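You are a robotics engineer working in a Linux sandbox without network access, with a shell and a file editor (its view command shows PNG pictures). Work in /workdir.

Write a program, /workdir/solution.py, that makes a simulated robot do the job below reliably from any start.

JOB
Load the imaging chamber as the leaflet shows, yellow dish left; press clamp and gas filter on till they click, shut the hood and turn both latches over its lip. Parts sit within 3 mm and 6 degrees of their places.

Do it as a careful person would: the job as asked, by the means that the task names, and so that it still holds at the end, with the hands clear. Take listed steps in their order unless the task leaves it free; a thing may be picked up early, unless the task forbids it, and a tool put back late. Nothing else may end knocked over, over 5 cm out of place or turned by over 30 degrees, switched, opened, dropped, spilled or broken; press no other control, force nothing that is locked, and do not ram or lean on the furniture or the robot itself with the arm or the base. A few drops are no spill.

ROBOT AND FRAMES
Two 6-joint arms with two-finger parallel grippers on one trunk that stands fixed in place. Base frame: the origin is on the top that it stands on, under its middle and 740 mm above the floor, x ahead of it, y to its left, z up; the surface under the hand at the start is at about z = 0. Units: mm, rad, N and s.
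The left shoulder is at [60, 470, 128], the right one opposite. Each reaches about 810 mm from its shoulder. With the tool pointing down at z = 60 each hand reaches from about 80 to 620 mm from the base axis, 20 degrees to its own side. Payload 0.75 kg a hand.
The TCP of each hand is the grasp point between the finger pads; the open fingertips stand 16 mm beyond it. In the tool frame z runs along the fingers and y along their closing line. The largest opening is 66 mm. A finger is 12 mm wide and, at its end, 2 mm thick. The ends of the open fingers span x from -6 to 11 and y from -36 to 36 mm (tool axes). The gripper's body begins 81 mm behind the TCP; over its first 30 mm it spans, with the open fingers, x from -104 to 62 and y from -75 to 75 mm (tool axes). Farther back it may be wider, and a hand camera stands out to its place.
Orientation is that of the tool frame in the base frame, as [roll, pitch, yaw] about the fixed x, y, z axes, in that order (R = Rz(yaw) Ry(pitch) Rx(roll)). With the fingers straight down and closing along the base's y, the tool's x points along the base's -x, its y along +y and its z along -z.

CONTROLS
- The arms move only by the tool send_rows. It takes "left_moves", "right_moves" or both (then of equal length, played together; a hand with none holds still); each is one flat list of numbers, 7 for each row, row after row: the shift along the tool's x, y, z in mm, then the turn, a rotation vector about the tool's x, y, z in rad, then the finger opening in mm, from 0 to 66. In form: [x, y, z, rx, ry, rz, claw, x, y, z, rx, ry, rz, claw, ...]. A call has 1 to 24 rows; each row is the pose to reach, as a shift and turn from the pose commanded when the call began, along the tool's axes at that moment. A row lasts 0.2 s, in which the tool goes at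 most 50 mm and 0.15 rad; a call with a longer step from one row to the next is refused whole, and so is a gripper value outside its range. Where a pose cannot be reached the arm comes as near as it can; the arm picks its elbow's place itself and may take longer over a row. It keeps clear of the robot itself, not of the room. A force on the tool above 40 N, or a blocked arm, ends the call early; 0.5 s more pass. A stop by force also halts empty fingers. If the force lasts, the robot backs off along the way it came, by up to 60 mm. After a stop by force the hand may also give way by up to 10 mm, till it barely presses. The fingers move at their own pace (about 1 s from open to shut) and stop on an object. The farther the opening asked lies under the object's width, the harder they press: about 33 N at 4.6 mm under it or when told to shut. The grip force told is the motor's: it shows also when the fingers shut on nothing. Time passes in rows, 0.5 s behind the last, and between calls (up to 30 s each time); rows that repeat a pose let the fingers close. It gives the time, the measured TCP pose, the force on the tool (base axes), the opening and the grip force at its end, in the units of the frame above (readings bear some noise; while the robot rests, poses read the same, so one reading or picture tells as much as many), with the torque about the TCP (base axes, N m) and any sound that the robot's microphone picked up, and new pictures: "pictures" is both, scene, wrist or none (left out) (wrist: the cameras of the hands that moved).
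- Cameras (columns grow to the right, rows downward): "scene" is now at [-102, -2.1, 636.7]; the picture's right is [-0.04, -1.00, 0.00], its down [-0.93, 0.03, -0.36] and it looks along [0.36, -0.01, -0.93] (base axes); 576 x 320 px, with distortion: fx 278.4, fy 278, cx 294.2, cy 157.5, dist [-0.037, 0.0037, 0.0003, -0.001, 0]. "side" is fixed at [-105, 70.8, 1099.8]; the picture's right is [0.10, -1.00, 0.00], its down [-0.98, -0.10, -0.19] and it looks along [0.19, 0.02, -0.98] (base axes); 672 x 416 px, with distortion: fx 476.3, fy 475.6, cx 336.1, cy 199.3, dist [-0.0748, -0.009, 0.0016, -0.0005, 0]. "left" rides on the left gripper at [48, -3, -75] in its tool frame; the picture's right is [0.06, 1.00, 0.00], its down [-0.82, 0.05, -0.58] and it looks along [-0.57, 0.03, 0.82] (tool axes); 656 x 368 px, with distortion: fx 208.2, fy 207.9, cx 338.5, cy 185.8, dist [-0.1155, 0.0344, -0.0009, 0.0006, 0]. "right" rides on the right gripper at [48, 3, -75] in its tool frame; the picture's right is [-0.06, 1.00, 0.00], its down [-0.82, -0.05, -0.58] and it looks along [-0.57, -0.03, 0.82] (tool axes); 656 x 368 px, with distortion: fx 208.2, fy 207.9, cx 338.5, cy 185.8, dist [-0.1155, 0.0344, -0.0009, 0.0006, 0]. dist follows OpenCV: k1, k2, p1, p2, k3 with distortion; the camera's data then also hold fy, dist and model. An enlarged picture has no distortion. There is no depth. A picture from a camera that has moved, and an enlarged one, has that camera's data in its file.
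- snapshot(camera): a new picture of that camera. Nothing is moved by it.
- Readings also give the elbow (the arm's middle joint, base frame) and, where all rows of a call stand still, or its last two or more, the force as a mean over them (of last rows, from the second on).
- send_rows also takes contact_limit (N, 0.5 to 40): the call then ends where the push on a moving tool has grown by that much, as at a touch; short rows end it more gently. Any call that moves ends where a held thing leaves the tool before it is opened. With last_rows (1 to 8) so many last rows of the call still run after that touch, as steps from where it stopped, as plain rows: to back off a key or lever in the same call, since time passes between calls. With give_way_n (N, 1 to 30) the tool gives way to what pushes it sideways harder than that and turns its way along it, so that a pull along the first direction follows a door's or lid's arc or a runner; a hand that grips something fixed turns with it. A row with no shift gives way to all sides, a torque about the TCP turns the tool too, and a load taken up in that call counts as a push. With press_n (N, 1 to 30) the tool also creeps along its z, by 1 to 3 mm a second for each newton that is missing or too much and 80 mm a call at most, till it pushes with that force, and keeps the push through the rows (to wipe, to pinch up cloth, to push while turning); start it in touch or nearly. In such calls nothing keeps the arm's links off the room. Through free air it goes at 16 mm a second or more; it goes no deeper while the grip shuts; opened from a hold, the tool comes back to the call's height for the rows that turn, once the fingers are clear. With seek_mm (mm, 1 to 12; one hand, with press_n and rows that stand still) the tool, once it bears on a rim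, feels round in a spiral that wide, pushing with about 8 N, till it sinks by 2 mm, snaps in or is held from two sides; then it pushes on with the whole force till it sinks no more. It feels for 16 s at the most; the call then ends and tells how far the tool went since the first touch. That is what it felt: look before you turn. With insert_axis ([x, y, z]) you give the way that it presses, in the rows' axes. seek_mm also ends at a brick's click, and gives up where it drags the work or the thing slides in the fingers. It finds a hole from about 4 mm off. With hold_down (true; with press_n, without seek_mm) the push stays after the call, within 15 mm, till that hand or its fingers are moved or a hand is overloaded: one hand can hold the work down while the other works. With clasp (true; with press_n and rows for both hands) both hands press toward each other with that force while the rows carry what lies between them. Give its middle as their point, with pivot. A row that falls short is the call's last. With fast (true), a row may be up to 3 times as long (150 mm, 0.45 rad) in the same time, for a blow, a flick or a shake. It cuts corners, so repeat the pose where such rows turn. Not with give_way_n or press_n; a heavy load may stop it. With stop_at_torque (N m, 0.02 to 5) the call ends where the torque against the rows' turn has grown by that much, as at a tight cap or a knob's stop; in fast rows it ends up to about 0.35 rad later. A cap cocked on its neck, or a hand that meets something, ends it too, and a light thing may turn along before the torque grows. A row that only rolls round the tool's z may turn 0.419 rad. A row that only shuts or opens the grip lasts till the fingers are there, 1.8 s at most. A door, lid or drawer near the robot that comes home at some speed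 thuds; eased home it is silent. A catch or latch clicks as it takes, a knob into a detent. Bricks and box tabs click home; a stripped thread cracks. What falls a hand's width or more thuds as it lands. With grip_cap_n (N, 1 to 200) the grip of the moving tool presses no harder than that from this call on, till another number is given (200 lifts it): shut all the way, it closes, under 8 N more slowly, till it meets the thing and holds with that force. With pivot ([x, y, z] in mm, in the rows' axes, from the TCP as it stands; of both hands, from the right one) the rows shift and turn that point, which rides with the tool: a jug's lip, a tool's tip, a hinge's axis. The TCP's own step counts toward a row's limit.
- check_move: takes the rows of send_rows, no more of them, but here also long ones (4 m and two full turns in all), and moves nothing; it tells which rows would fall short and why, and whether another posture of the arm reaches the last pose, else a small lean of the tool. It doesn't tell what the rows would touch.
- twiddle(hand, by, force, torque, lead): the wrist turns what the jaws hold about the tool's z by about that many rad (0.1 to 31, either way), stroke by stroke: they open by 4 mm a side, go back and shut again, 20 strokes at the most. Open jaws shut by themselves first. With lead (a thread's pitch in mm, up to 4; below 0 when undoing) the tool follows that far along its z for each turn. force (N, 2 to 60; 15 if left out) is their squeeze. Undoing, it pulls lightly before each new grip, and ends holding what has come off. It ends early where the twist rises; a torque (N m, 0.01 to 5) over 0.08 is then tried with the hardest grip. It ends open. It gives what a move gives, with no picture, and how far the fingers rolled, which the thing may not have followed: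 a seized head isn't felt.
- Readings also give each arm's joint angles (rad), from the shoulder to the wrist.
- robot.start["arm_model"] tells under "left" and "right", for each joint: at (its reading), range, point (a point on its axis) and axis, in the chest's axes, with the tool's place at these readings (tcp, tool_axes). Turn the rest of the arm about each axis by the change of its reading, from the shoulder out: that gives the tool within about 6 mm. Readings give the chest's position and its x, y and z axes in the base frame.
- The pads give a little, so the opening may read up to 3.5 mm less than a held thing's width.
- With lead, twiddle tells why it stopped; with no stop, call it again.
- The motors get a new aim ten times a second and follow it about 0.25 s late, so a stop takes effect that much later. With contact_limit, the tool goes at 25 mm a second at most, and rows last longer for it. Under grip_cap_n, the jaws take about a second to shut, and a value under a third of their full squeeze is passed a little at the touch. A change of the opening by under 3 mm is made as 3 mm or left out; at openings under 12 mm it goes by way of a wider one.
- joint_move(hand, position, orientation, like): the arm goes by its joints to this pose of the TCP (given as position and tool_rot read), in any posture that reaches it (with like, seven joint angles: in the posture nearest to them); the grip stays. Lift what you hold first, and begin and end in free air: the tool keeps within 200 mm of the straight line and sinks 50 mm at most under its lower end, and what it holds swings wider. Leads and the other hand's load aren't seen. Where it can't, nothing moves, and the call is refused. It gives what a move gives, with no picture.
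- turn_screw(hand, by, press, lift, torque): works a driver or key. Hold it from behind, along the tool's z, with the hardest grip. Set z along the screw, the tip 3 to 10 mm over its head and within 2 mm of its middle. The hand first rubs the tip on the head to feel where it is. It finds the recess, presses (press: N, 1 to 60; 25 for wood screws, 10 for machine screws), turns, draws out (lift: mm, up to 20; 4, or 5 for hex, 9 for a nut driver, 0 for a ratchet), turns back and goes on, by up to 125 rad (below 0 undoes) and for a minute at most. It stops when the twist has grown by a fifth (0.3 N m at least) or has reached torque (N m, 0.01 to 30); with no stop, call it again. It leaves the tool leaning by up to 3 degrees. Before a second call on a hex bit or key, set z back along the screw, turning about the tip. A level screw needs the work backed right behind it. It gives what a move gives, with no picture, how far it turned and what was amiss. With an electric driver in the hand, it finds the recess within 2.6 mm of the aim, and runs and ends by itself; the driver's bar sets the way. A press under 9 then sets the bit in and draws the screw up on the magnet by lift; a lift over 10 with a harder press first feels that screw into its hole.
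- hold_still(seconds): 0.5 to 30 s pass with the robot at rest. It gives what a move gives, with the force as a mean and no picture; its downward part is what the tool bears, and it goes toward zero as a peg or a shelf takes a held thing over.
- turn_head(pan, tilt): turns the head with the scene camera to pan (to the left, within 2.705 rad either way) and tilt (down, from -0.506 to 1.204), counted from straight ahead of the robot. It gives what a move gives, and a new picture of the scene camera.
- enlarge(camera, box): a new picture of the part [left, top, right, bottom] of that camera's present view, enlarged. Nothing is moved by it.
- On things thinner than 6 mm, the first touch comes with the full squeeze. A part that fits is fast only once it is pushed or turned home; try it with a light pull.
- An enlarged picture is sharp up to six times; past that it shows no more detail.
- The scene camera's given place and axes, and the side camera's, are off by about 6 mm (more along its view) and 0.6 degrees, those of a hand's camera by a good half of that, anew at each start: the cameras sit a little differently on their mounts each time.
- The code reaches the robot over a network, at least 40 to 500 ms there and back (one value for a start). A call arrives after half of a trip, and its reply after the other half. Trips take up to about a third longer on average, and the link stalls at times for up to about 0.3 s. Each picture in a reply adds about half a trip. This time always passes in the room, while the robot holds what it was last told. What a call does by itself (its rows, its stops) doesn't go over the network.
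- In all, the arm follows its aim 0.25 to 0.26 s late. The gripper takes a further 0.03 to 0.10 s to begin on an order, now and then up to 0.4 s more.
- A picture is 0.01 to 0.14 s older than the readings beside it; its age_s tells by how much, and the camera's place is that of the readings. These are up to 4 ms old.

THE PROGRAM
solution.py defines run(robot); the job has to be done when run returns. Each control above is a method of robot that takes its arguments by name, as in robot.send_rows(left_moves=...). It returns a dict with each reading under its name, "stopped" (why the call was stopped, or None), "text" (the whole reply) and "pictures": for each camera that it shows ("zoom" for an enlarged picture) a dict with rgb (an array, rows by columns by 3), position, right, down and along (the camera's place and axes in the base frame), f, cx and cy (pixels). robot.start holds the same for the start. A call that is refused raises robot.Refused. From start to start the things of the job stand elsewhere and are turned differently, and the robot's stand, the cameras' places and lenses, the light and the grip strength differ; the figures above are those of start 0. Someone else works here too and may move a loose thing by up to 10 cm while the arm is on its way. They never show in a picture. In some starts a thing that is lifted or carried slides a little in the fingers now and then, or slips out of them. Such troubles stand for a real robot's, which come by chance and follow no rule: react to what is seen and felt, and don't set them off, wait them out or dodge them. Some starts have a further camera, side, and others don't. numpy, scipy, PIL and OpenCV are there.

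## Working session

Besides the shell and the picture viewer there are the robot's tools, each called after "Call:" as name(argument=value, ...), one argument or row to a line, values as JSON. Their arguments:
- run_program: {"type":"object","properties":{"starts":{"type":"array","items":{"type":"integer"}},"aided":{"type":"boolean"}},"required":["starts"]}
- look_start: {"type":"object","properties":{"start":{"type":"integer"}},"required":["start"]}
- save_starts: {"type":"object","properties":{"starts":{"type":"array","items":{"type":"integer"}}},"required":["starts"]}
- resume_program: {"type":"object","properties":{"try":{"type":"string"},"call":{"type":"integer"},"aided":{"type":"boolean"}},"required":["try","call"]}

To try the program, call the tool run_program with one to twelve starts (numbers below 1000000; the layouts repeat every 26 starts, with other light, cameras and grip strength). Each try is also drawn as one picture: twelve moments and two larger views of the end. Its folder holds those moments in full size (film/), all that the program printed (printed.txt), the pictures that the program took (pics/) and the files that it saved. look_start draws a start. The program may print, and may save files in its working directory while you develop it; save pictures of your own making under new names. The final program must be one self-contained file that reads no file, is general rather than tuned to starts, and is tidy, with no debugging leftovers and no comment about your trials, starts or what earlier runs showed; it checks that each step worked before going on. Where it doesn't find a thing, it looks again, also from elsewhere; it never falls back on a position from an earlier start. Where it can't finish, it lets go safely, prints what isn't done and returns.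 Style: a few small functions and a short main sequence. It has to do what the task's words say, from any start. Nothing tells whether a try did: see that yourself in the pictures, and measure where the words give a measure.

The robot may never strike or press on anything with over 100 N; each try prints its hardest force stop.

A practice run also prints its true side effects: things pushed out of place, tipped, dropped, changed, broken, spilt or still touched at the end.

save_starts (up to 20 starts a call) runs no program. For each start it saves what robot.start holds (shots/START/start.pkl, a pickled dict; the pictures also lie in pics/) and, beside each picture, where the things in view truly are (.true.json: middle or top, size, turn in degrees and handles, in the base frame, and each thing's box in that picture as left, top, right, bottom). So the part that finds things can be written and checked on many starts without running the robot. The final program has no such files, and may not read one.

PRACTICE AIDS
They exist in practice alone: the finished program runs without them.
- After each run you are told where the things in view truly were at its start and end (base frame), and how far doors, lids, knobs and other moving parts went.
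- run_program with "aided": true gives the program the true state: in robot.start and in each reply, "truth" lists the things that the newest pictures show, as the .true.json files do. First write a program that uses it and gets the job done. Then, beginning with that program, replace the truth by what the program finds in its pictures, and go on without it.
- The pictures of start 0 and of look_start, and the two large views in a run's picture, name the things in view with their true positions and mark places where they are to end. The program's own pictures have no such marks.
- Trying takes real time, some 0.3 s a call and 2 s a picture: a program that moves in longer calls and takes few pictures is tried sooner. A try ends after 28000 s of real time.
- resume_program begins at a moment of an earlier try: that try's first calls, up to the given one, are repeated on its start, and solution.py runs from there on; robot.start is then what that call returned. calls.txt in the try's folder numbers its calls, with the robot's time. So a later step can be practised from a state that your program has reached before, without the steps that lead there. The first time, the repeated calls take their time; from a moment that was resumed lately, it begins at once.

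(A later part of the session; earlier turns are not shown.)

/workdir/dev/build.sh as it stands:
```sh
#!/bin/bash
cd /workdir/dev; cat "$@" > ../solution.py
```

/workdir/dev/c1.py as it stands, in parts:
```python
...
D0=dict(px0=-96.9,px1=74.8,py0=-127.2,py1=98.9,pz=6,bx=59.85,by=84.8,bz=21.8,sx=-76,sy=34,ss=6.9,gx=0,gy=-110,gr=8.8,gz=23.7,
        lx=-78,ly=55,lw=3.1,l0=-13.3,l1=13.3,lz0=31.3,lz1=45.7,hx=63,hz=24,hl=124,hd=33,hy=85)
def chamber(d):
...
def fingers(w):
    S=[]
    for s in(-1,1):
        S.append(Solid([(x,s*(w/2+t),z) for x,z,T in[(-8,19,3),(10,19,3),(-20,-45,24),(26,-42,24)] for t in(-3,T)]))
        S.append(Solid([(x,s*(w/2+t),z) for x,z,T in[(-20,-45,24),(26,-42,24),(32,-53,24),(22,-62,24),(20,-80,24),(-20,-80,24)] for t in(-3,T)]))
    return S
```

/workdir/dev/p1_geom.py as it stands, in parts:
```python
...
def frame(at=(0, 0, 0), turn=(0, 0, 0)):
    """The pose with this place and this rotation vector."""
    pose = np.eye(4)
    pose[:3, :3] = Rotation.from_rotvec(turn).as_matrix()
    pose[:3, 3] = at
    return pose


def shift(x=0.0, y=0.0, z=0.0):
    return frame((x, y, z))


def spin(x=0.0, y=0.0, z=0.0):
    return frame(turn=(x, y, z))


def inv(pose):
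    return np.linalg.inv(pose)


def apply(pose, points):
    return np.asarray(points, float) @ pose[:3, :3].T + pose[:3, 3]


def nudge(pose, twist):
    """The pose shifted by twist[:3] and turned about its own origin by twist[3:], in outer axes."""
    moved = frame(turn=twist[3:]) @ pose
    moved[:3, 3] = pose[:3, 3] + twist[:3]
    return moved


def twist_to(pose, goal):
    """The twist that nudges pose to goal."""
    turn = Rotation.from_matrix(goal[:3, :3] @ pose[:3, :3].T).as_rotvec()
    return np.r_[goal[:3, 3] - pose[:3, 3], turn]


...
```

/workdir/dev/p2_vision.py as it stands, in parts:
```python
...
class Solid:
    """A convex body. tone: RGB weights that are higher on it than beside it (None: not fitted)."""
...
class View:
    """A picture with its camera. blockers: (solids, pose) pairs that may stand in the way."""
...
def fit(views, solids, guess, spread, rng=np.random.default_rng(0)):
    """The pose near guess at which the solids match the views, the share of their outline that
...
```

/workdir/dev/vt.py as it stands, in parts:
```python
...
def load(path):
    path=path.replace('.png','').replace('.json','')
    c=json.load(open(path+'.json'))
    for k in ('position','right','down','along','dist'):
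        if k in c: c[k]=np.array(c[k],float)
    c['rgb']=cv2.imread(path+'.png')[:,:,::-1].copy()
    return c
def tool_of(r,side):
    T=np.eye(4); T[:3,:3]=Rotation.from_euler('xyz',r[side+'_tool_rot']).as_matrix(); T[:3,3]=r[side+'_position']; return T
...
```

```bash
cd /workdir/dev; cat > j1.py <<'E'
from vt import *
from c1 import *
import importlib
def chain(model,q,chest):
    T=shift(*chest); ax=[];pts=[]
    for a,p,d in zip(model['axis'],model['point'],np.array(q)-model['at']):
        a=np.array(a); ax.append(T[:3,:3]@a); pts.append(apply(T,p))
        T=T@shift(*p)@frame(turn=a*d)@shift(*-np.array(p))
    E=np.eye(4); E[:3,:3]=Rotation.from_matrix(np.array(model['tool_axes']).T).as_matrix(); E[:3,3]=model['tcp']
    T=T@E; J=np.array([np.r_[np.cross(a,T[:3,3]-c),a] for a,c in zip(ax,pts)]).T[:,[0,1,3,4,5,6]]
    return T,J
def ik(model,goal,q,chest):
    q=np.array(q,float)
    for _ in range(8):
        T,J=chain(model,q,chest); q[[0,1,3,4,5,6]]+=np.linalg.solve(J,twist_to(T,goal))
    return q[[0,1,3,4,5,6]]
DOWN=np.diag([-1.,1,-1,1])
for st in (0,3):
    L=pickle.load(open('../runs/010_start%d/log.pkl'%st,'rb')); S=L[0]; m=S['arm_model']['right']
    if st==0: print(m)
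    P,G=pickle.load(open('f5.pkl','rb')); g=[g for g in G if g['name']=='%dright'%st][0]; mount=inv(g['pose'])@g['M']
    pv=[t for t in S['truth'] if t['name']=='chamber hood'][0]['pivot']; C=shift(pv[0]-63,pv[1],0); fix=None
    for d in L:
        if d.get('kind')=='step':
            T=tool_of(d,'right'); cmd=shift(*d['cmd'])@spin(z=np.pi/2)@spin(y=.2*-1)@DOWN
            q=ik(m,T,d['right_joint angles'],S['chest position']); qc=ik(m,cmd,d['right_joint angles'],S['chest position'])
            s=''
            if d.get('pictures') and 'right' in d['pictures']:
                Tt=T if fix is None else fix@T
                v=View(d['pictures']['right'],Tt@mount,[(fingers(66),Tt)])
                piv=shift(*(C[:3,3]+[0,-30,20])); Sx=[Solid(apply(inv(piv)@C,s_.corners),s_.tone,s_.hides) for s_ in chamber(D0)]
                pose,qq,info=fit([v],Sx,piv,[8,8,8,.04,.04,.04] if fix is None else [2,2,2,.01,.01,.01])
                true=piv@inv(pose)@Tt
                if fix is None: fix=true@inv(T)
                e=twist_to(T,true); s='true-read %s %s q%.2f'%(e[:3],np.degrees(e[3:]),qq)
            print(d['cmd'].round().astype(int),'cmd-read mrad',np.round((qc-q)*1000,1),s)
E
python3 j1.py
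```

```text
{'at': [1.12225, 0.83322, 0.0, 0.27716, 0.00157, 2.04797, 1.11788], 'range': [[-3.05433, 3.05433], [-1.81514, 1.22173], [0.0, 0.0], [0.03491, 3.10669], [-3.05433, 3.05433], [-1.8326, 2.19911], [-3.05433, 3.05433]], 'point': [[60.0, -470.0, -48.0], [60.0, -470.0, 0.0], [60.0, -470.0, 0.0], [173.7, -233.9, 157.7], [251.4, -72.4, 246.6], [290.2, 8.3, 291.0], [289.3, 6.8, 186.3]], 'axis': [[0.0, 0.0, 1.0], [-0.9011, 0.4337, 0.0], [0.0, 0.0, 0.0], [-0.9011, 0.4337, 0.0], [0.3885, 0.8072, 0.4443], [-0.9014, 0.433, 0.0015], [-0.0086, -0.0146, -0.9999]], 'slides': [False, False, False, False, False, False, False], 'tcp': [288.6, 5.4, 91.3], 'tool_axes': [[-1.0, -0.0043, 0.0079], [-0.0044, 0.9999, -0.0145], [-0.0078, -0.0146, -0.9999]]}
[145  10  70] cmd-read mrad [  0.2  10.  -11.7   9.2   2.4  -0.1] true-read [ 0.14 -0.9  -3.44] [-0.31 -0.19 -1.57] q0.96
[146  10  70] cmd-read mrad [ -2.3  10.2 -11.6   9.7   2.2  -2.9] 
[147  10  70] cmd-read mrad [ -4.3  10.1 -11.5   9.    2.   -4.5] 
[148  10  70] cmd-read mrad [ -5.5  10.1 -11.6   9.3   2.1  -5.8] true-read [-0.17 -0.91 -3.34] [-0.23 -0.19 -1.61] q0.96
[149  10  70] cmd-read mrad [ -5.2  11.  -12.9   7.8   4.4  -5.6] 
[150  10  70] cmd-read mrad [ -4.8  10.8 -11.2   7.7   2.8  -5.3] 
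[151  10  70] cmd-read mrad [ -3.7  12.3 -12.8   9.2   5.3  -5.1] true-read [-0.1  -0.74 -3.31] [-0.28 -0.16 -1.63] q0.96
[150  10  70] cmd-read mrad [ -0.4  11.4 -11.3   8.5   4.6  -1.4] 
[149  10  70] cmd-read mrad [ 1.7 10.5 -9.9  8.   4.   0.9] 
[148  10  70] cmd-read mrad [ 2.9  9.5 -8.3  5.4  2.9  3.5] true-read [ 0.58 -0.89 -3.32] [-0.27 -0.26 -1.73] q0.96
[147  10  70] cmd-read mrad [ 4.7  8.9 -7.7  5.   2.8  5.4] 
[146  10  70] cmd-read mrad [ 3.2  8.1 -6.3  5.4  2.3  3.7] 
[145  10  70] cmd-read mrad [ 2.   7.9 -5.7  5.7  1.9  2.4] true-read [ 0.51 -0.81 -3.43] [-0.26 -0.18 -1.66] q0.97
[144  10  70] cmd-read mrad [ 1.6  6.7 -4.   4.6  1.2  2.6] 
[143  10  70] cmd-read mrad [ 2.9  6.2 -3.6  4.3  1.2  4. ] 
[142  10  70] cmd-read mrad [ 1.5  5.6 -3.6  4.7  2.   2.5] true-read [ 0.72 -0.97 -3.23] [-0.29 -0.15 -1.68] q0.96
[143  10  70] cmd-read mrad [-0.7  6.  -4.7  5.2  2.7  0.1] 
[144  10  70] cmd-read mrad [-2.9  6.5 -5.7  5.4  4.2 -2.2] 
[145  10  70] cmd-read mrad [-3.4  7.5 -7.6  7.9  5.6 -4. ] true-read [ 0.17 -0.91 -3.31] [-0.29 -0.11 -1.59] q0.96
[145  10  70] cmd-read mrad [-3.5  7.2 -7.1  8.1  4.4 -4.2] true-read [ 0.4  -0.92 -3.41] [-0.25 -0.12 -1.62] q0.96
[145  11  70] cmd-read mrad [ -2.8  10.4 -12.5   7.9   6.6  -3.4] 
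[145  12  70] cmd-read mrad [ -2.4  13.4 -17.4   7.7   8.5  -2.8] 
[145  13  70] cmd-read mrad [ -1.9  16.1 -18.3   7.7   6.6  -2.4] true-read [ 0.32 -1.06 -3.84] [-0.26 -0.1  -1.61] q0.96
[145  14  70] cmd-read mrad [ -1.4  14.4 -18.3   7.5   8.4  -1.6] 
[145  15  70] cmd-read mrad [ -1.3  15.7 -18.5   7.5   7.1  -1.6] 
[145  16  70] cmd-read mrad [ -0.6  12.9 -17.1   7.3   8.6  -0.8] true-read [ 0.26 -0.99 -3.39] [-0.3  -0.12 -1.61] q0.96
[145  15  70] cmd-read mrad [ -1.1   9.3 -11.    7.5   6.   -1.5] 
[145  14  70] cmd-read mrad [-1.5  6.3 -6.   7.6  4.1 -2. ] 
[145  13  70] cmd-read mrad [-1.7  3.4 -1.6  7.7  2.7 -2.3] true-read [ 0.19 -0.82 -3.42] [-0.31 -0.13 -1.61] q0.96
[145  12  70] cmd-read mrad [-1.3  0.2  0.1  5.1 -0.5 -0.3] 
[145  11  70] cmd-read mrad [-2.3 -3.2 -1.3  7.4  0.7 -2.5] 
[145  10  70] cmd-read mrad [-2.6 -5.6  1.8  7.5  0.  -2.9] true-read [ 0.32 -0.87 -3.57] [-0.25 -0.12 -1.62] q0.97
[145   9  70] cmd-read mrad [-2.6 -8.3 -1.4  5.7  2.5 -1.7] 
[145   8  70] cmd-read mrad [ -2.9 -11.    0.4   6.3   1.5  -2.2] 
[145   7  70] cmd-read mrad [ -3.1 -13.8   1.4   6.5   2.4  -2.5] true-read [ 0.22 -0.79 -3.36] [-0.3  -0.21 -1.59] q0.95
[145   8  70] cmd-read mrad [ -2.6 -10.4  -3.8   6.4   4.1  -1.9] 
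[145   9  70] cmd-read mrad [-2.  -7.1 -8.3  6.2  5.3 -1.1] 
[145  10  70] cmd-read mrad [ -1.   -4.6 -10.7   5.7   6.2   0.1] true-read [-0.02 -1.19 -3.59] [-0.31 -0.22 -1.6 ] q0.95
[145  10  70] cmd-read mrad [-0.9 -4.7 -9.1  5.7  4.6  0.1] true-read [-0.06 -0.99 -3.29] [-0.26 -0.24 -1.62] q0.95
[145  10  71] cmd-read mrad [ -2.   -5.1 -10.4   6.2   5.5  -1.1] 
[145  10  72] cmd-read mrad [ -2.3  -5.9 -11.7   6.9   5.7  -2.7] 
[145  10  73] cmd-read mrad [ -1.8  -6.7 -14.2   7.2   6.9  -2.2] true-read [ 0.19 -0.8  -3.23] [-0.31 -0.16 -1.51] q0.95
[145  10  74] cmd-read mrad [ -2.   -8.7 -10.7   7.5   3.4  -1.7] 
[145  10  75] cmd-read mrad [ -1.6  -8.7 -13.2   6.9   7.8  -0.9] 
[145  10  76] cmd-read mrad [ -2.2  -9.7 -13.3   7.5   7.1  -1.6] true-read [ 0.36 -0.92 -3.46] [-0.26 -0.15 -1.58] q0.97
[145  10  75] cmd-read mrad [ -2.   -8.6 -10.    7.5   2.7  -1.7] 
[145  10  74] cmd-read mrad [ -2.   -5.7 -10.7   7.1   2.4  -1.6] 
[145  10  73] cmd-read mrad [-1.9 -4.8 -7.8  7.2 -1.4 -1.6] true-read [ 0.38 -0.82 -3.49] [-0.25 -0.17 -1.59] q0.96
[145  10  72] cmd-read mrad [-1.4 -3.2 -6.1  5.9  0.2 -0.6] 
[145  10  71] cmd-read mrad [-1.6 -1.8 -4.6  6.7 -0.5 -1.4] 
[145  10  70] cmd-read mrad [-1.6 -0.7 -3.1  7.5 -1.  -1.9] true-read [ 0.19 -0.98 -3.45] [-0.25 -0.17 -1.61] q0.97
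[145  10  69] cmd-read mrad [-1.4  0.9 -1.9  7.  -1.8 -1.5] 
[145  10  68] cmd-read mrad [-1.9  2.   0.1  7.6 -1.8 -2.5] 
[145  10  67] cmd-read mrad [-1.6  3.6  0.5  7.1 -1.8 -2. ] true-read [ 0.27 -1.06 -3.52] [-0.25 -0.17 -1.62] q0.97
[145  10  68] cmd-read mrad [-1.5  2.5 -1.7  7.   1.5 -1.7] 
[145  10  69] cmd-read mrad [-1.5  1.5 -3.7  6.9  4.4 -1.5] 
[145  10  70] cmd-read mrad [-1.4  0.4 -5.8  6.8  7.7 -1.3] true-read [ 0.24 -1.04 -3.55] [-0.3  -0.18 -1.62] q0.97
[195 -40  70] cmd-read mrad [ -1.5  14.6 -16.7   6.5   0.9  -3.4] true-read [-0.21 -1.49 -1.24] [ 0.57 -0.15  3.11] q0.95
[196 -40  70] cmd-read mrad [ -3.7  15.8 -18.7   6.8   4.1  -3.8] 
[197 -40  70] cmd-read mrad [ -1.9  12.6 -15.4   6.3   3.8  -1.7] 
[198 -40  70] cmd-read mrad [ -3.2  12.8 -13.4   7.2   4.   -4.7] true-read [-0.33 -1.69 -1.38] [ 0.52 -0.14  3.21] q0.93
[199 -40  70] cmd-read mrad [ -3.3   9.9 -10.8   6.3   6.2  -4.2] 
[200 -40  70] cmd-read mrad [-3.3  9.6 -8.1  6.4  3.8 -4.5] 
[201 -40  70] cmd-read mrad [-4.5  9.9 -6.7  6.3  2.1 -3.7] true-read [-0.29 -1.6  -1.45] [ 0.57 -0.14  3.14] q0.98
[200 -40  70] cmd-read mrad [-0.5  8.6 -4.4  5.9  0.9 -1.6] 
[199 -40  70] cmd-read mrad [ 1.9  7.1 -2.4  5.4  0.3  1. ] 
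[198 -40  70] cmd-read mrad [ 4.   6.3 -1.6  4.9  0.1  3.4] true-read [-0.2  -1.44 -1.23] [ 0.56 -0.14  3.2 ] q0.98
[197 -40  70] cmd-read mrad [ 1.1  4.6  0.5  4.7 -1.4  1.6] 
[196 -40  70] cmd-read mrad [ 3.4  3.5  1.8  4.2 -1.8  4.2] 
[195 -40  70] cmd-read mrad [ 3.4  3.   2.9  4.2 -2.5  4.2] true-read [-0.18 -1.53 -1.41] [ 0.59 -0.12  3.08] q0.99
[194 -40  70] cmd-read mrad [ 4.8  1.9 -0.8  2.3  0.7  5. ] 
[193 -40  70] cmd-read mrad [4.7 1.5 0.3 1.9 2.  3.1] 
[192 -40  70] cmd-read mrad [ 4.7  0.3 -1.1  0.8 -0.   5.9] true-read [-0.2  -1.51 -1.36] [ 0.52 -0.18  3.05] q0.95
[193 -40  70] cmd-read mrad [ 2.   1.6 -3.4  1.8  1.3  0.8] 
[194 -40  70] cmd-read mrad [-0.1  2.5 -4.7  1.8  1.8  0.8] 
[195 -40  70] cmd-read mrad [-2.1  3.3 -6.1  2.2  2.4 -1.5] true-read [-0.19 -1.54 -1.34] [ 0.5  -0.18  3.1 ] q0.96
[195 -40  70] cmd-read mrad [-2.1  3.3 -6.1  2.2  2.4 -1.5] true-read [-0.12 -1.53 -1.27] [ 0.51 -0.19  3.08] q0.94
[195 -39  70] cmd-read mrad [-1.2  5.9 -9.6  2.   3.3 -0.4] 
[195 -38  70] cmd-read mrad [ -1.    9.2 -13.1   3.3   6.1  -0.9] 
[195 -37  70] cmd-read mrad [  0.5  10.5 -13.3   3.    4.9   0.6] true-read [-0.42 -1.61 -1.38] [ 0.55 -0.14  3.12] q0.97
[195 -36  70] cmd-read mrad [  0.4   9.8 -10.9   4.1   6.7  -0.3] 
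[195 -35  70] cmd-read mrad [ 1.1  7.  -6.6  4.   5.1  0.4] 
[195 -34  70] cmd-read mrad [ 2.   9.1 -9.9  3.8  6.3  1.5] true-read [-0.25 -1.53 -1.3 ] [ 0.56 -0.1   3.17] q0.98
[195 -35  70] cmd-read mrad [ 1.2  6.5 -5.4  4.   4.5  0.5] 
[195 -36  70] cmd-read mrad [ 0.4  3.7 -1.1  4.3  3.  -0.6] 
[195 -37  70] cmd-read mrad [-0.3  0.8  3.   4.6  1.9 -1.6] true-read [-0.3 -1.5 -1.3] [ 0.54 -0.12  3.17] q0.99
[195 -38  70] cmd-read mrad [-1.3 -1.6  6.7  4.9  0.7 -2.7] 
[195 -39  70] cmd-read mrad [-1.4 -5.   9.3  3.9 -2.1 -2.3] 
[195 -40  70] cmd-read mrad [-2.7 -8.2  7.7  4.3 -3.6 -3.4] true-read [-0.08 -1.43 -0.96] [ 0.6  -0.16  3.13] q0.95
[195 -41  70] cmd-read mrad [-3.4 -9.9  7.4  4.6 -4.7 -4.1] 
[195 -42  70] cmd-read mrad [ -4.  -12.7   3.9   5.5  -1.2  -4.9] 
[195 -43  70] cmd-read mrad [ -4.6 -14.7   0.4   4.8  -0.1  -4.8] true-read [-0.19 -1.46 -1.28] [ 0.56 -0.15  3.09] q0.91
[195 -42  70] cmd-read mrad [ -3.2 -11.5  -3.7   4.5   0.7  -3.2] 
[195 -41  70] cmd-read mrad [-3.1 -7.8 -9.1  6.4  4.2 -4. ] 
[195 -40  70] cmd-read mrad [ -1.9  -5.2 -12.4   6.1   4.7  -2.7] true-read [-0.31 -1.42 -1.23] [ 0.56 -0.02  3.13] q0.91
[195 -40  70] cmd-read mrad [ -1.7  -5.1 -11.4   6.1   3.6  -2.6] true-read [-0.36 -1.39 -1.25] [ 0.61 -0.06  3.13] q0.91
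[195 -40  71] cmd-read mrad [ -1.4  -5.5 -10.6   4.2   6.9  -1.1] 
[195 -40  72] cmd-read mrad [ -1.4  -6.9 -11.3   4.6   8.1  -1.2] 
[195 -40  73] cmd-read mrad [ -1.   -8.6 -12.    2.7   7.9   0.5] true-read [-0.37 -1.69 -1.13] [ 0.48 -0.15  3.13] q0.92
[195 -40  74] cmd-read mrad [-1.2 -9.8 -7.2  2.9  4.2 -0. ] 
[195 -40  75] cmd-read mrad [ -1.5 -11.2  -6.    3.5   2.4   1.2] 
[195 -40  76] cmd-read mrad [ -1.8 -11.7  -7.8   3.8   4.8  -1.1] true-read [-0.14 -1.6  -1.27] [ 0.55 -0.08  3.15] q0.94
[195 -40  75] cmd-read mrad [-1.1 -9.9 -5.8  3.4  2.  -0.3] 
[195 -40  74] cmd-read mrad [-1.2 -8.5 -3.5  3.7 -1.7 -0.8] 
[195 -40  73] cmd-read mrad [-1.2 -6.9 -1.8  4.3 -2.7 -1.5] true-read [-0.41 -1.56 -1.19] [ 0.6  -0.12  3.14] q0.95
[195 -40  72] cmd-read mrad [-1.3 -4.9 -1.3  3.9 -1.1 -1.4] 
[195 -40  71] cmd-read mrad [-1.3 -3.4 -0.2  3.3  0.4 -1.2] 
[195 -40  70] cmd-read mrad [-0.3 -1.9 -2.4  3.1  1.1 -0.1] true-read [-0.52 -1.52 -1.22] [ 0.48 -0.19  3.13] q0.95
[195 -40  69] cmd-read mrad [-1.1 -0.7 -1.2  5.3  0.3 -2.4] 
[195 -40  68] cmd-read mrad [-1.   0.9 -0.2  5.4 -2.2 -2.6] 
[195 -40  67] cmd-read mrad [-1.3  2.2  1.6  4.8 -3.4 -2.7] true-read [-0.24 -1.76 -1.27] [ 0.59 -0.19  3.09] q0.97
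[195 -40  68] cmd-read mrad [-1.2  0.9 -0.5  4.6 -0.1 -2.2] 
[195 -40  69] cmd-read mrad [-1.  -0.7 -1.8  4.3  2.8 -1.7] 
[195 -40  70] cmd-read mrad [-1.5 -1.8 -3.5  5.2  3.8 -2.5] true-read [-0.3  -1.67 -1.27] [ 0.54 -0.14  3.11] q0.95
```

```bash
cd /workdir/dev; cat > j2.py <<'E'
exec(open('j1.py').read().split('for st in (0,3)')[0])
for st in (0,3):
    L=pickle.load(open('../runs/010_start%d/log.pkl'%st,'rb')); S=L[0]; m=S['arm_model']['right']; X=[];Y=[]
    for d in L:
        if d.get('kind')=='step':
            T=tool_of(d,'right'); cmd=shift(*d['cmd'])@spin(z=np.pi/2)@spin(y=.2*-1)@DOWN
            q=ik(m,T,d['right_joint angles'],S['chest position']); qc=ik(m,cmd,d['right_joint angles'],S['chest position'])
            J=chain(m,d['right_joint angles'],S['chest position'])[1]
            tau=-J.T@np.r_[np.array(d['right_wrist_force'])/1000,d['right_wrist_torque']]
            X.append(qc-q); Y.append(tau)
    X,Y=np.array(X),np.array(Y)
    for j in range(6):
        k,b=np.polyfit(X[:,j],Y[:,j],1); print(st,j,'kp %.1f bias %.3f rms %.3f'%(k,b,np.std(Y[:,j]-k*X[:,j]-b)),'tau range',Y[:,j].min().round(2),Y[:,j].max().round(2))
print(d.keys())
E
python3 j2.py; sed -n 1,12p ../runs/010_start0/calls.txt
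```

```text
0 0 kp 60.5 bias 0.022 rms 0.273 tau range -0.65 0.74
0 1 kp 48.5 bias -0.483 rms 1.105 tau range -2.88 1.21
0 2 kp 405.5 bias 2.867 rms 1.045 tau range -4.5 4.02
0 3 kp -1.0 bias -0.009 rms 0.090 tau range -0.21 0.22
0 4 kp -223.6 bias 0.648 rms 1.202 tau range -2.45 2.6
0 5 kp -2.7 bias -0.004 rms 0.031 tau range -0.07 0.08
3 0 kp 67.7 bias 0.028 rms 0.249 tau range -0.62 0.82
3 1 kp 39.8 bias -0.414 rms 0.905 tau range -2.61 1.51
3 2 kp 279.6 bias 0.930 rms 1.360 tau range -3.89 4.19
3 3 kp 21.5 bias -0.093 rms 0.091 tau range -0.19 0.2
3 4 kp -236.8 bias 0.377 rms 0.966 tau range -2.31 2.54
3 5 kp -3.1 bias -0.006 rms 0.032 tau range -0.07 0.1
dict_keys(['stopped', 't', 'left_position', 'left_tool_rot', 'left_wrist_force', 'left_wrist_torque', 'left_opening', 'left_gripper_force', 'left_joint angles', 'left_elbow', 'right_position', 'right_tool_rot', 'right_wrist_force', 'right_wrist_torque', 'right_opening', 'right_gripper_force', 'right_joint angles', 'right_elbow', "right joints allow a turn about the tool's z of", 'chest position', 'chest axes', 'head pan, tilt', 'truth', 'pictures', 'side', 'kind', 'cmd', 'zooms'])
1 2.8 s send_rows
2 4.7 s send_rows
3 9.3 s send_rows
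4 13.9 s send_rows
5 16.0 s send_rows
6 16.3 s enlarge
7 19.0 s send_rows
8 19.3 s enlarge
9 21.9 s send_rows
10 22.3 s enlarge
11 24.7 s send_rows
12 25.0 s enlarge
```

```bash
cd /workdir/dev; cat > j2.py <<'E'
exec(open('j1.py').read().split('for st in (0,3)')[0])
for st in (0,3):
    L=pickle.load(open('../runs/010_start%d/log.pkl'%st,'rb')); S=L[0]; m=S['arm_model']['right']; R=[]
    for d in L:
        if d.get('kind')=='step':
            T=tool_of(d,'right'); cmd=shift(*d['cmd'])@spin(z=np.pi/2)@spin(y=.2*-1)@DOWN
            q=ik(m,T,d['right_joint angles'],S['chest position']); qc=ik(m,cmd,d['right_joint angles'],S['chest position'])
            J=chain(m,d['right_joint angles'],S['chest position'])[1]; J[:3]/=1000
            R.append((qc-q,J,np.array(d['right_wrist_force']),np.array(d['right_wrist_torque'])))
    for name,op in (('pinv',lambda J:np.linalg.pinv(J[:3].T)),('full',lambda J:inv(J.T)[:3])):
        A=np.vstack([np.c_[-op(J)*e,np.eye(3)] for e,J,F,M in R]); b=np.concatenate([F for e,J,F,M in R])
        x=np.linalg.lstsq(A,b,rcond=None)[0]; print(st,name,x,np.std((A@x-b).reshape(-1,3),0),np.std(b.reshape(-1,3),0))
    E=np.array([r[0] for r in R]); M=np.array([r[3] for r in R]); print(np.linalg.lstsq(np.c_[E,np.ones(len(E))],M,rcond=None)[0].T, M.std(0))
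E
python3 j2.py
```

```text
0 pinv [   167.53    138.01    613.32   -430.49    342.89 556626.09      3.24      7.68     -0.21] [0.73 3.08 1.61] [1.58 7.37 2.5 ]
0 full [ 46.13 139.07 182.22 170.78   9.52  -1.52   2.12   7.69   1.08] [0.7  2.96 1.11] [1.58 7.37 2.5 ]
[[ 75.01  -6.95 -19.46 -38.29  43.46 -79.58  -0.04]
 [ -6.36   2.27   6.3  -23.36  -2.52   7.17   0.22]
 [-17.02   0.36  -1.01  16.79  -6.45  20.21  -0.1 ]] [0.22 0.07 0.03]
3 pinv [   99.99   145.72   302.44   116.78   -28.78 84081.95     0.59     2.81    -0.93] [1.44 3.61 2.24] [2.42 6.51 2.32]
3 full [  98.8   178.76   87.43 -176.86  164.91  -21.75    0.48    2.3     0.67] [1.11 3.02 1.1 ] [2.42 6.51 2.32]
[[-101.72   10.15   34.16   12.81  106.72   74.05   -0.1 ]
 [  47.52   -6.26  -10.71  -23.17  -33.99  -28.94    0.13]
 [   5.31   -0.43   -3.83   10.05  -10.25    0.16   -0.04]] [0.25 0.1  0.04]
```

View /workdir/pics/lay.png

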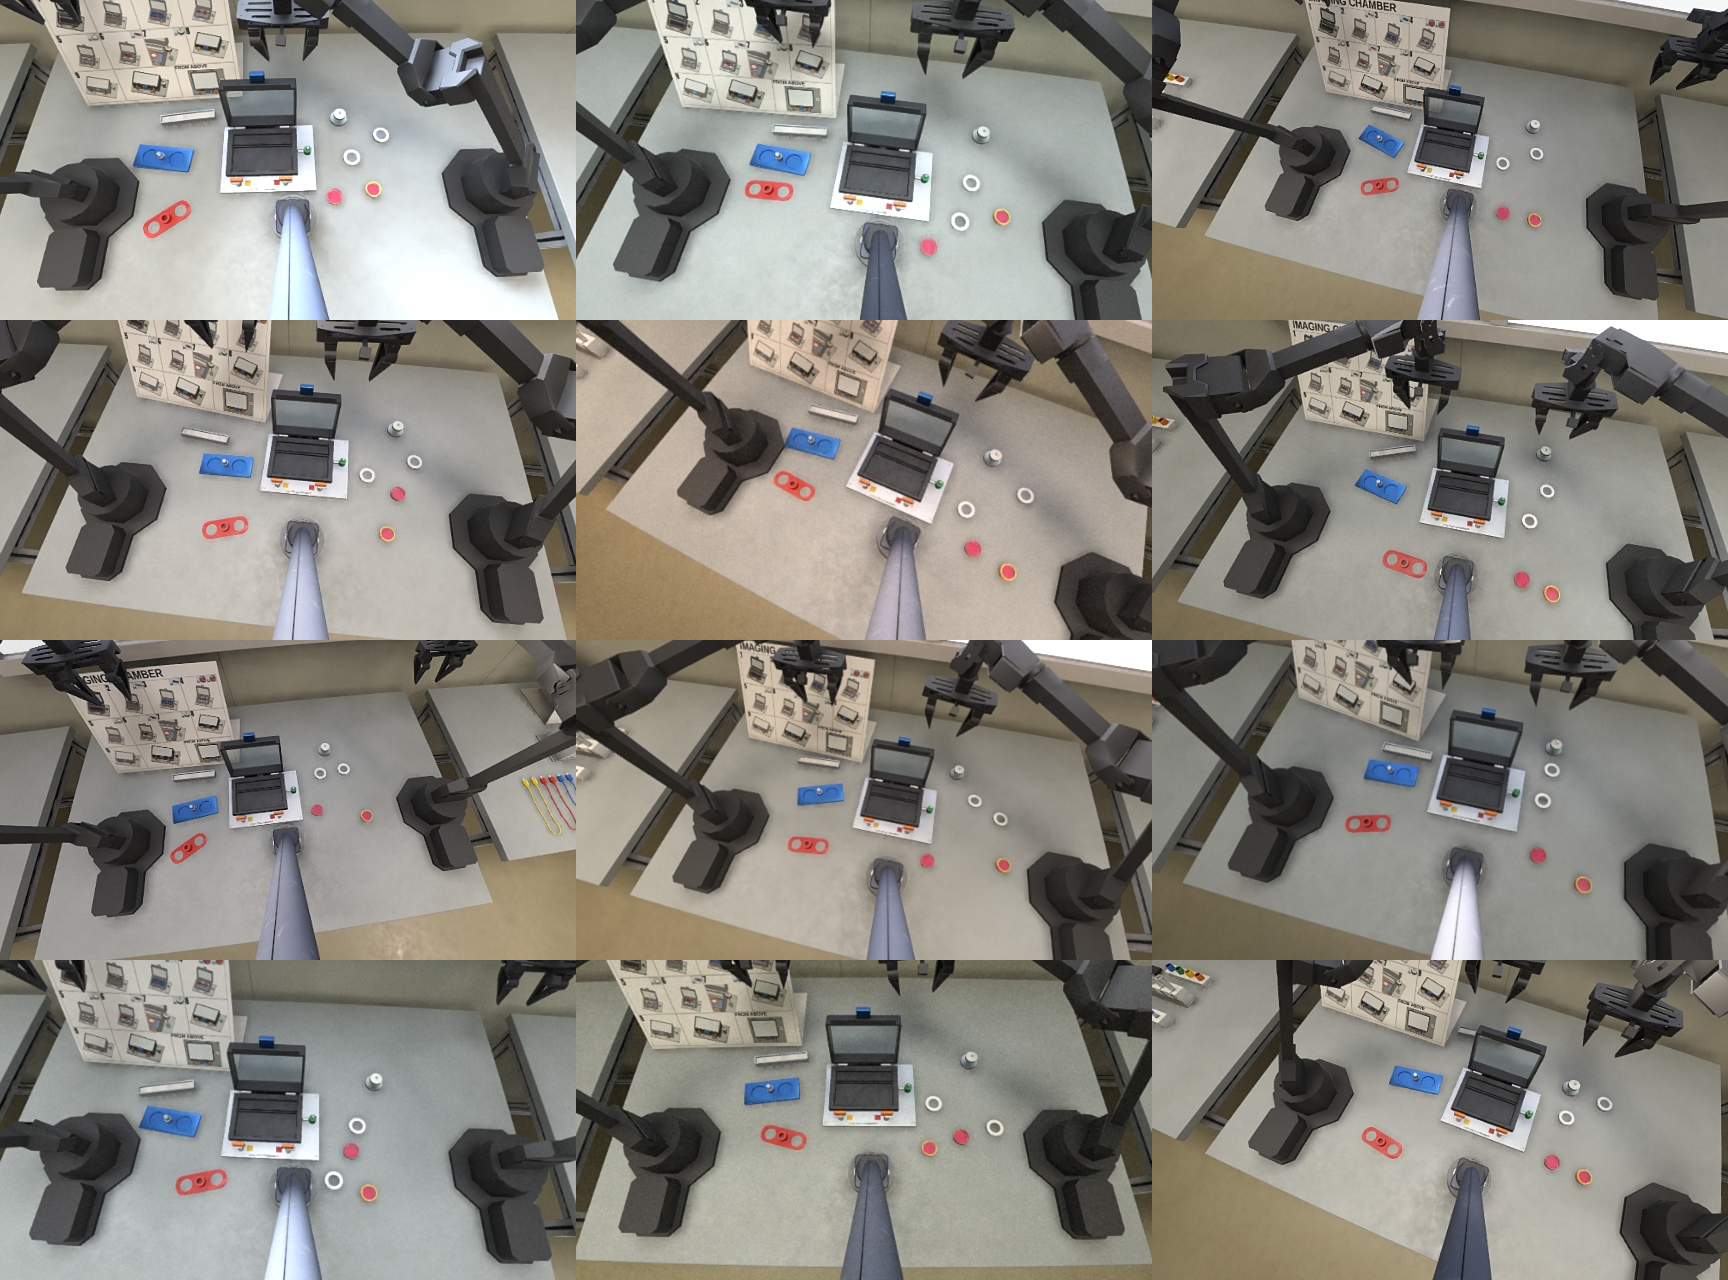

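```bash
cd /workdir/dev; cat > e2.py <<'E'

np.set_printoptions(precision=1, suppress=True, linewidth=220)
DOWN=np.diag([-1.,1,-1,1]); USE=[0,1,3,4,5,6]
class H:
    def __init__(s,robot,side):
        s.robot,s.side,s.r=robot,side,robot.start; m=s.m=robot.start['arm_model'][side]; s.chest=robot.start['chest position']
        s.aim=s.pose; s.claw=66
    @property
    def pose(s):
        T=np.eye(4); T[:3,:3]=Rotation.from_euler('xyz',s.r[s.side+'_tool_rot']).as_matrix(); T[:3,3]=s.r[s.side+'_position']; return T
    @property
    def q(s): return s.ik(s.pose)
    @property
    def F(s): return np.array(s.r[s.side+'_wrist_force'])
    def fk(s,q):
        m=s.m; T=shift(*s.chest); ax=[];pts=[]
        for i,d in zip(USE,q):
            a,p=np.array(m['axis'][i]),np.array(m['point'][i]); ax.append(T[:3,:3]@a); pts.append(apply(T,p))
            T=T@shift(*p)@frame(turn=a*(d-m['at'][i]))@shift(*-p)
        E=np.eye(4); E[:3,:3]=Rotation.from_matrix(np.array(m['tool_axes']).T).as_matrix(); E[:3,3]=m['tcp']
        T=T@E; return T,np.array([np.r_[np.cross(a,T[:3,3]-c),a] for a,c in zip(ax,pts)]).T
    def ik(s,goal):
        q=np.array(s.r[s.side+'_joint angles'])[USE]
        for _ in range(6):
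            T,J=s.fk(q); q=q+np.linalg.solve(J,twist_to(T,goal))
        return q
    def play(s,way,claw=None,**kw):
        s.claw=s.claw if claw is None else claw
        while way:
            part,way=way[:24],way[24:]; rows=[]
            for P in part:
                rel=inv(s.aim)@P; rows+=[*rel[:3,3],*Rotation.from_matrix(rel[:3,:3]).as_rotvec(),s.claw]
            s.r=s.robot.send_rows(**{s.side+'_moves':[float(v) for v in rows]},**kw); s.aim=part[-1]
            if s.r['stopped']: print('STOP',s.r['stopped']); break
    def go(s,goal,step=30,**kw):
        t=twist_to(s.aim,goal); n=max(1,int(np.ceil(max(np.linalg.norm(t[:3])/step,np.linalg.norm(t[3:])/.12))))
        s.play([nudge(s.aim,t*i/n) for i in range(1,n+1)],**kw)
    def qs(s,qs,**kw): s.play([s.fk(q)[0] for q in qs],**kw)
def run(robot):
    R=H(robot,'right'); h=np.pi/2
    R.go(shift(230,-150,220)@DOWN); R.go(shift(150,-100,150)@spin(z=h)@DOWN)
    G=shift(146,40,90)@spin(z=h)@spin(y=-.15)@DOWN
    R.go(G); qg=R.ik(G); J=R.fk(qg)[1]; up=np.linalg.solve(J,[0,0,1,0,0,0]); print('up',up*1000)
    f=np.array([4,13,9,6,5,4.5])/1000; sg=np.where(up>0,1,-1)
    def rep(tag): e=twist_to(G,R.pose); print(tag,e[:3],np.degrees(e[3:]).round(2).tolist(),'q',(R.q-qg)*1000,'F',R.F,R.r['t'])
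    for name,H_,ts in (('fast',8,[1,1,.5,0]),('mid',8,[1,1,.6,.3,.1,0,0]),('slow',8,[1,1,.7,.5,.4,.3,.2,.1,0,0]),('jump',6,[1,1,0,0])):
        c=qg-sg*f
        for k in range(6):
            back=up*H_+sg*.006
            R.qs([c+back*t+(sg*2*f if t==1 else 0) for t in ts]); rep(name)
            if k in(1,3): c=c+qg-R.q
    for name,A,r,n,hold in(('dith1',1.8,.85,12,1),('dith2',1.6,.85,8,2)):
        c=qg.copy()
        for k in range(6):
            R.qs([c+sg*f*A*(-r)**i for i in range(n) for _ in range(hold)]+[c]); rep(name)
            if k in(1,3): c=c+qg-R.q
    # press on the table with shut fingers
    R.go(shift(150,-100,120)@spin(z=h)@DOWN); G=shift(330,-20,60)@spin(z=h)@DOWN
    R.go(shift(150,-170,120)@spin(z=h)@DOWN); G=shift(330,-230,40)@spin(z=h)@DOWN
    R.go(shift(0,0,60)@G,claw=0); R.go(G); qg=R.ik(G)
    for z in range(0,70,4):
        R.go(shift(z=-z)@G); rep('down %d'%z)
        if R.r['stopped'] or R.F[2]>35: break
    R.go(G); rep('back')
    R.go(shift(z=-60)@G,step=5,contact_limit=8); rep('contact'); print(R.r['text'])
    R.aim=G; R.play([G]); rep('still'); R.play([shift(z=20)@G]); rep('+20'); R.aim=G
    R.play([G]*12,press_n=25); rep('press'); print(R.r['text']); R.play([G]); rep('still'); R.play([shift(z=20)@G]); rep('+20')
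E
./build.sh p1_geom.py e2.py
```

```text
(no output)
```

Call:
run_program(
  starts=[0],
  aided=true,
)

```text
start 0: the program ran to its end; ended at 129 s after 62 calls; force stops 1, the hardest at 50 N; side effects: none; picture: runs/011_start0/film.png
truly, at the start (base frame, mm): wick trough middle [270.0, 264.0, 10.0], turned -84.0 degrees; dish carrier middle [160.0, 316.0, 17.0], turned -97.0 degrees; imaging dish middle [65.0, -191.0, 7.0], turned -87.0 degrees; dish cover middle [148.0, -149.0, 5.0], turned -57.0 degrees; imaging dish middle [51.0, -98.0, 7.0], turned -87.0 degrees; dish cover middle [208.0, -230.0, 5.0], turned -61.0 degrees; dish clamp middle [10.0, 288.0, 8.0], turned -57.0 degrees; gas filter middle [260.0, -126.0, 24.0], turned -76.0 degrees; chamber hood middle [266.0, 70.0, 85.0], turned to 105.0 degrees (shut 0.0, open 105.0); leaflet middle [423.0, 340.0, 133.0], turned -88.0 degrees; filter peg middle [260.0, -126.0, 7.0], turned -76.0 degrees; right hood latch middle [87.0, 14.0, 38.0], turned to 0.0 degrees (shut 90.0, open 0.0); left hood latch middle [87.0, 126.0, 38.0], turned to 0.0 degrees (shut 90.0, open 0.0)
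truly, at the end (base frame, mm): wick trough middle [270.0, 264.0, 10.0], turned -84.0 degrees; dish carrier middle [160.0, 316.0, 17.0], turned -97.0 degrees; imaging dish middle [65.0, -191.0, 7.0], turned -87.0 degrees; dish cover middle [148.0, -149.0, 5.0], turned -57.0 degrees; imaging dish middle [51.0, -98.0, 7.0], turned -87.0 degrees; dish cover middle [208.0, -230.0, 5.0], turned -61.0 degrees; dish clamp middle [10.0, 288.0, 8.0], turned -57.0 degrees; gas filter middle [260.0, -126.0, 24.0], turned -76.0 degrees; filter peg middle [260.0, -126.0, 7.0], turned -76.0 degrees; leaflet middle [423.0, 340.0, 133.0], turned -88.0 degrees; chamber hood middle [266.0, 70.0, 85.0], turned to 105.0 degrees (shut 0.0, open 105.0); right hood latch middle [87.0, 14.0, 38.0], turned to 0.0 degrees (shut 90.0, open 0.0); left hood latch middle [87.0, 126.0, 38.0], turned to 0.0 degrees (shut 90.0, open 0.0)
truly, parts that move: chamber hood turns from 0 (shut) to 105 (open) degrees: 105 at the start, 105 to 105 on the way, 105 at the end; right hood latch turns from 90 (shut) to 0 (open) degrees: 0 at the start, 0 to 0 on the way, 0 at the end; left hood latch turns from 90 (shut) to 0 (open) degrees: 0 at the start, 0 to 0 on the way, 0 at the end
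2
t: 122.2
left_position: [313.6, 401.8, 301.1]
left_tool_rot: [3.135, -0.007, 3.14]
left_wrist_force: [0.1, -0.4, -0.5]
left_wrist_torque: [-0.04, -0.03, -0.03]
left_opening: 66.0
left_gripper_force: 0.0
left_joint angles: [0.267, -0.286, 0.0, 1.628, -0.005, 1.81, 0.262]
left_elbow: [33.0, 477.0, 432.9]
right_position: [334.0, -225.8, 16.5]
right_tool_rot: [-3.119, 0.026, -1.569]
right_wrist_force: [0.3, 2.0, 0.4]
right_wrist_torque: [0.12, -0.24, 0.04]
right_opening: 0.0
right_gripper_force: 0.0
right_joint angles: [0.726, 0.236, 0.0, 2.019, 0.003, 0.852, -0.85]
right_elbow: [155.0, -385.0, 406.1]
right joints allow a turn about the tool's z of: [3.84, -2.094]
chest position: [0.0, -0.0, 128.1]
chest axes: [[1.0, 0.0, 0.0001], [0.0, 1.0, 0.0], [-0.0001, 0.0, 1.0]]
head pan, tilt: [-0.037, 1.201]
stops so far: 1, the hardest at 50 N
stopped in row 12 (right hand): the force on the tool changed by as much as was asked; the commanded pose now lies on the row's line, as far along as the tool got
still [  2.3   4.  -23.2] [1.43, -0.89, 0.09] q [  -0.6   43.8   31.2   11.  -103.3   -9.2] F [-0.9 -0.9 -0.5] 123.1
+20 [-1.1  1.1 -9.8] [0.63, 0.09, 0.1] q [ -0.8  15.7  17.   11.6 -38.8  -9.6] F [-0.5  0.  -7.8] 124.1
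press [  4.3   5.2 -23.4] [1.89, -1.52, 0.08] q [  -1.1   43.4   33.2    9.4 -118.3   -8.5] F [-4.7 -4.8 26.9] 127.4
t: 127.4
left_position: [313.6, 401.8, 301.1]
left_tool_rot: [3.135, -0.007, 3.14]
left_wrist_force: [0.1, -0.2, 0.4]
left_mean force: [0.02, -0.07, -0.15]
left_wrist_torque: [-0.01, -0.05, 0.01]
left_opening: 66.0
left_gripper_force: 0.1
left_joint angles: [0.267, -0.286, 0.0, 1.628, -0.005, 1.81, 0.262]
left_elbow: [33.0, 477.0, 432.9]
right_position: [334.3, -224.8, 16.6]
right_tool_rot: [-3.115, 0.033, -1.569]
right_wrist_force: [-4.7, -4.8, 26.9]
right_mean force: [-2.85, -2.5, 18.81]
right_wrist_torque: [-0.64, 0.36, 0.04]
right_opening: 1.3
right_gripper_force: 5.3
right_joint angles: [0.724, 0.234, 0.0, 2.021, 0.01, 0.845, -0.853]
right_elbow: [155.0, -385.1, 405.9]
right joints allow a turn about the tool's z of: [3.84, -2.094]
chest position: [0.0, -0.0, 128.1]
chest axes: [[1.0, 0.0, 0.0003], [0.0, 1.0, -0.0002], [-0.0003, 0.0002, 1.0]]
head pan, tilt: [-0.037, 1.201]
stops so far: 1, the hardest at 50 N
still [  4.3   5.2 -23.4] [1.89, -1.52, 0.08] q [  -1.1   43.4   33.2    9.4 -118.3   -8.5] F [-5.1 -5.2 27.2] 128.3
+20 [ -0.8   1.2 -22. ] [0.69, 0.03, 0.1] q [ -1.2  41.   30.1  12.1 -78.6 -10.6] F [ 2.   1.9 -6.8] 129.3
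```

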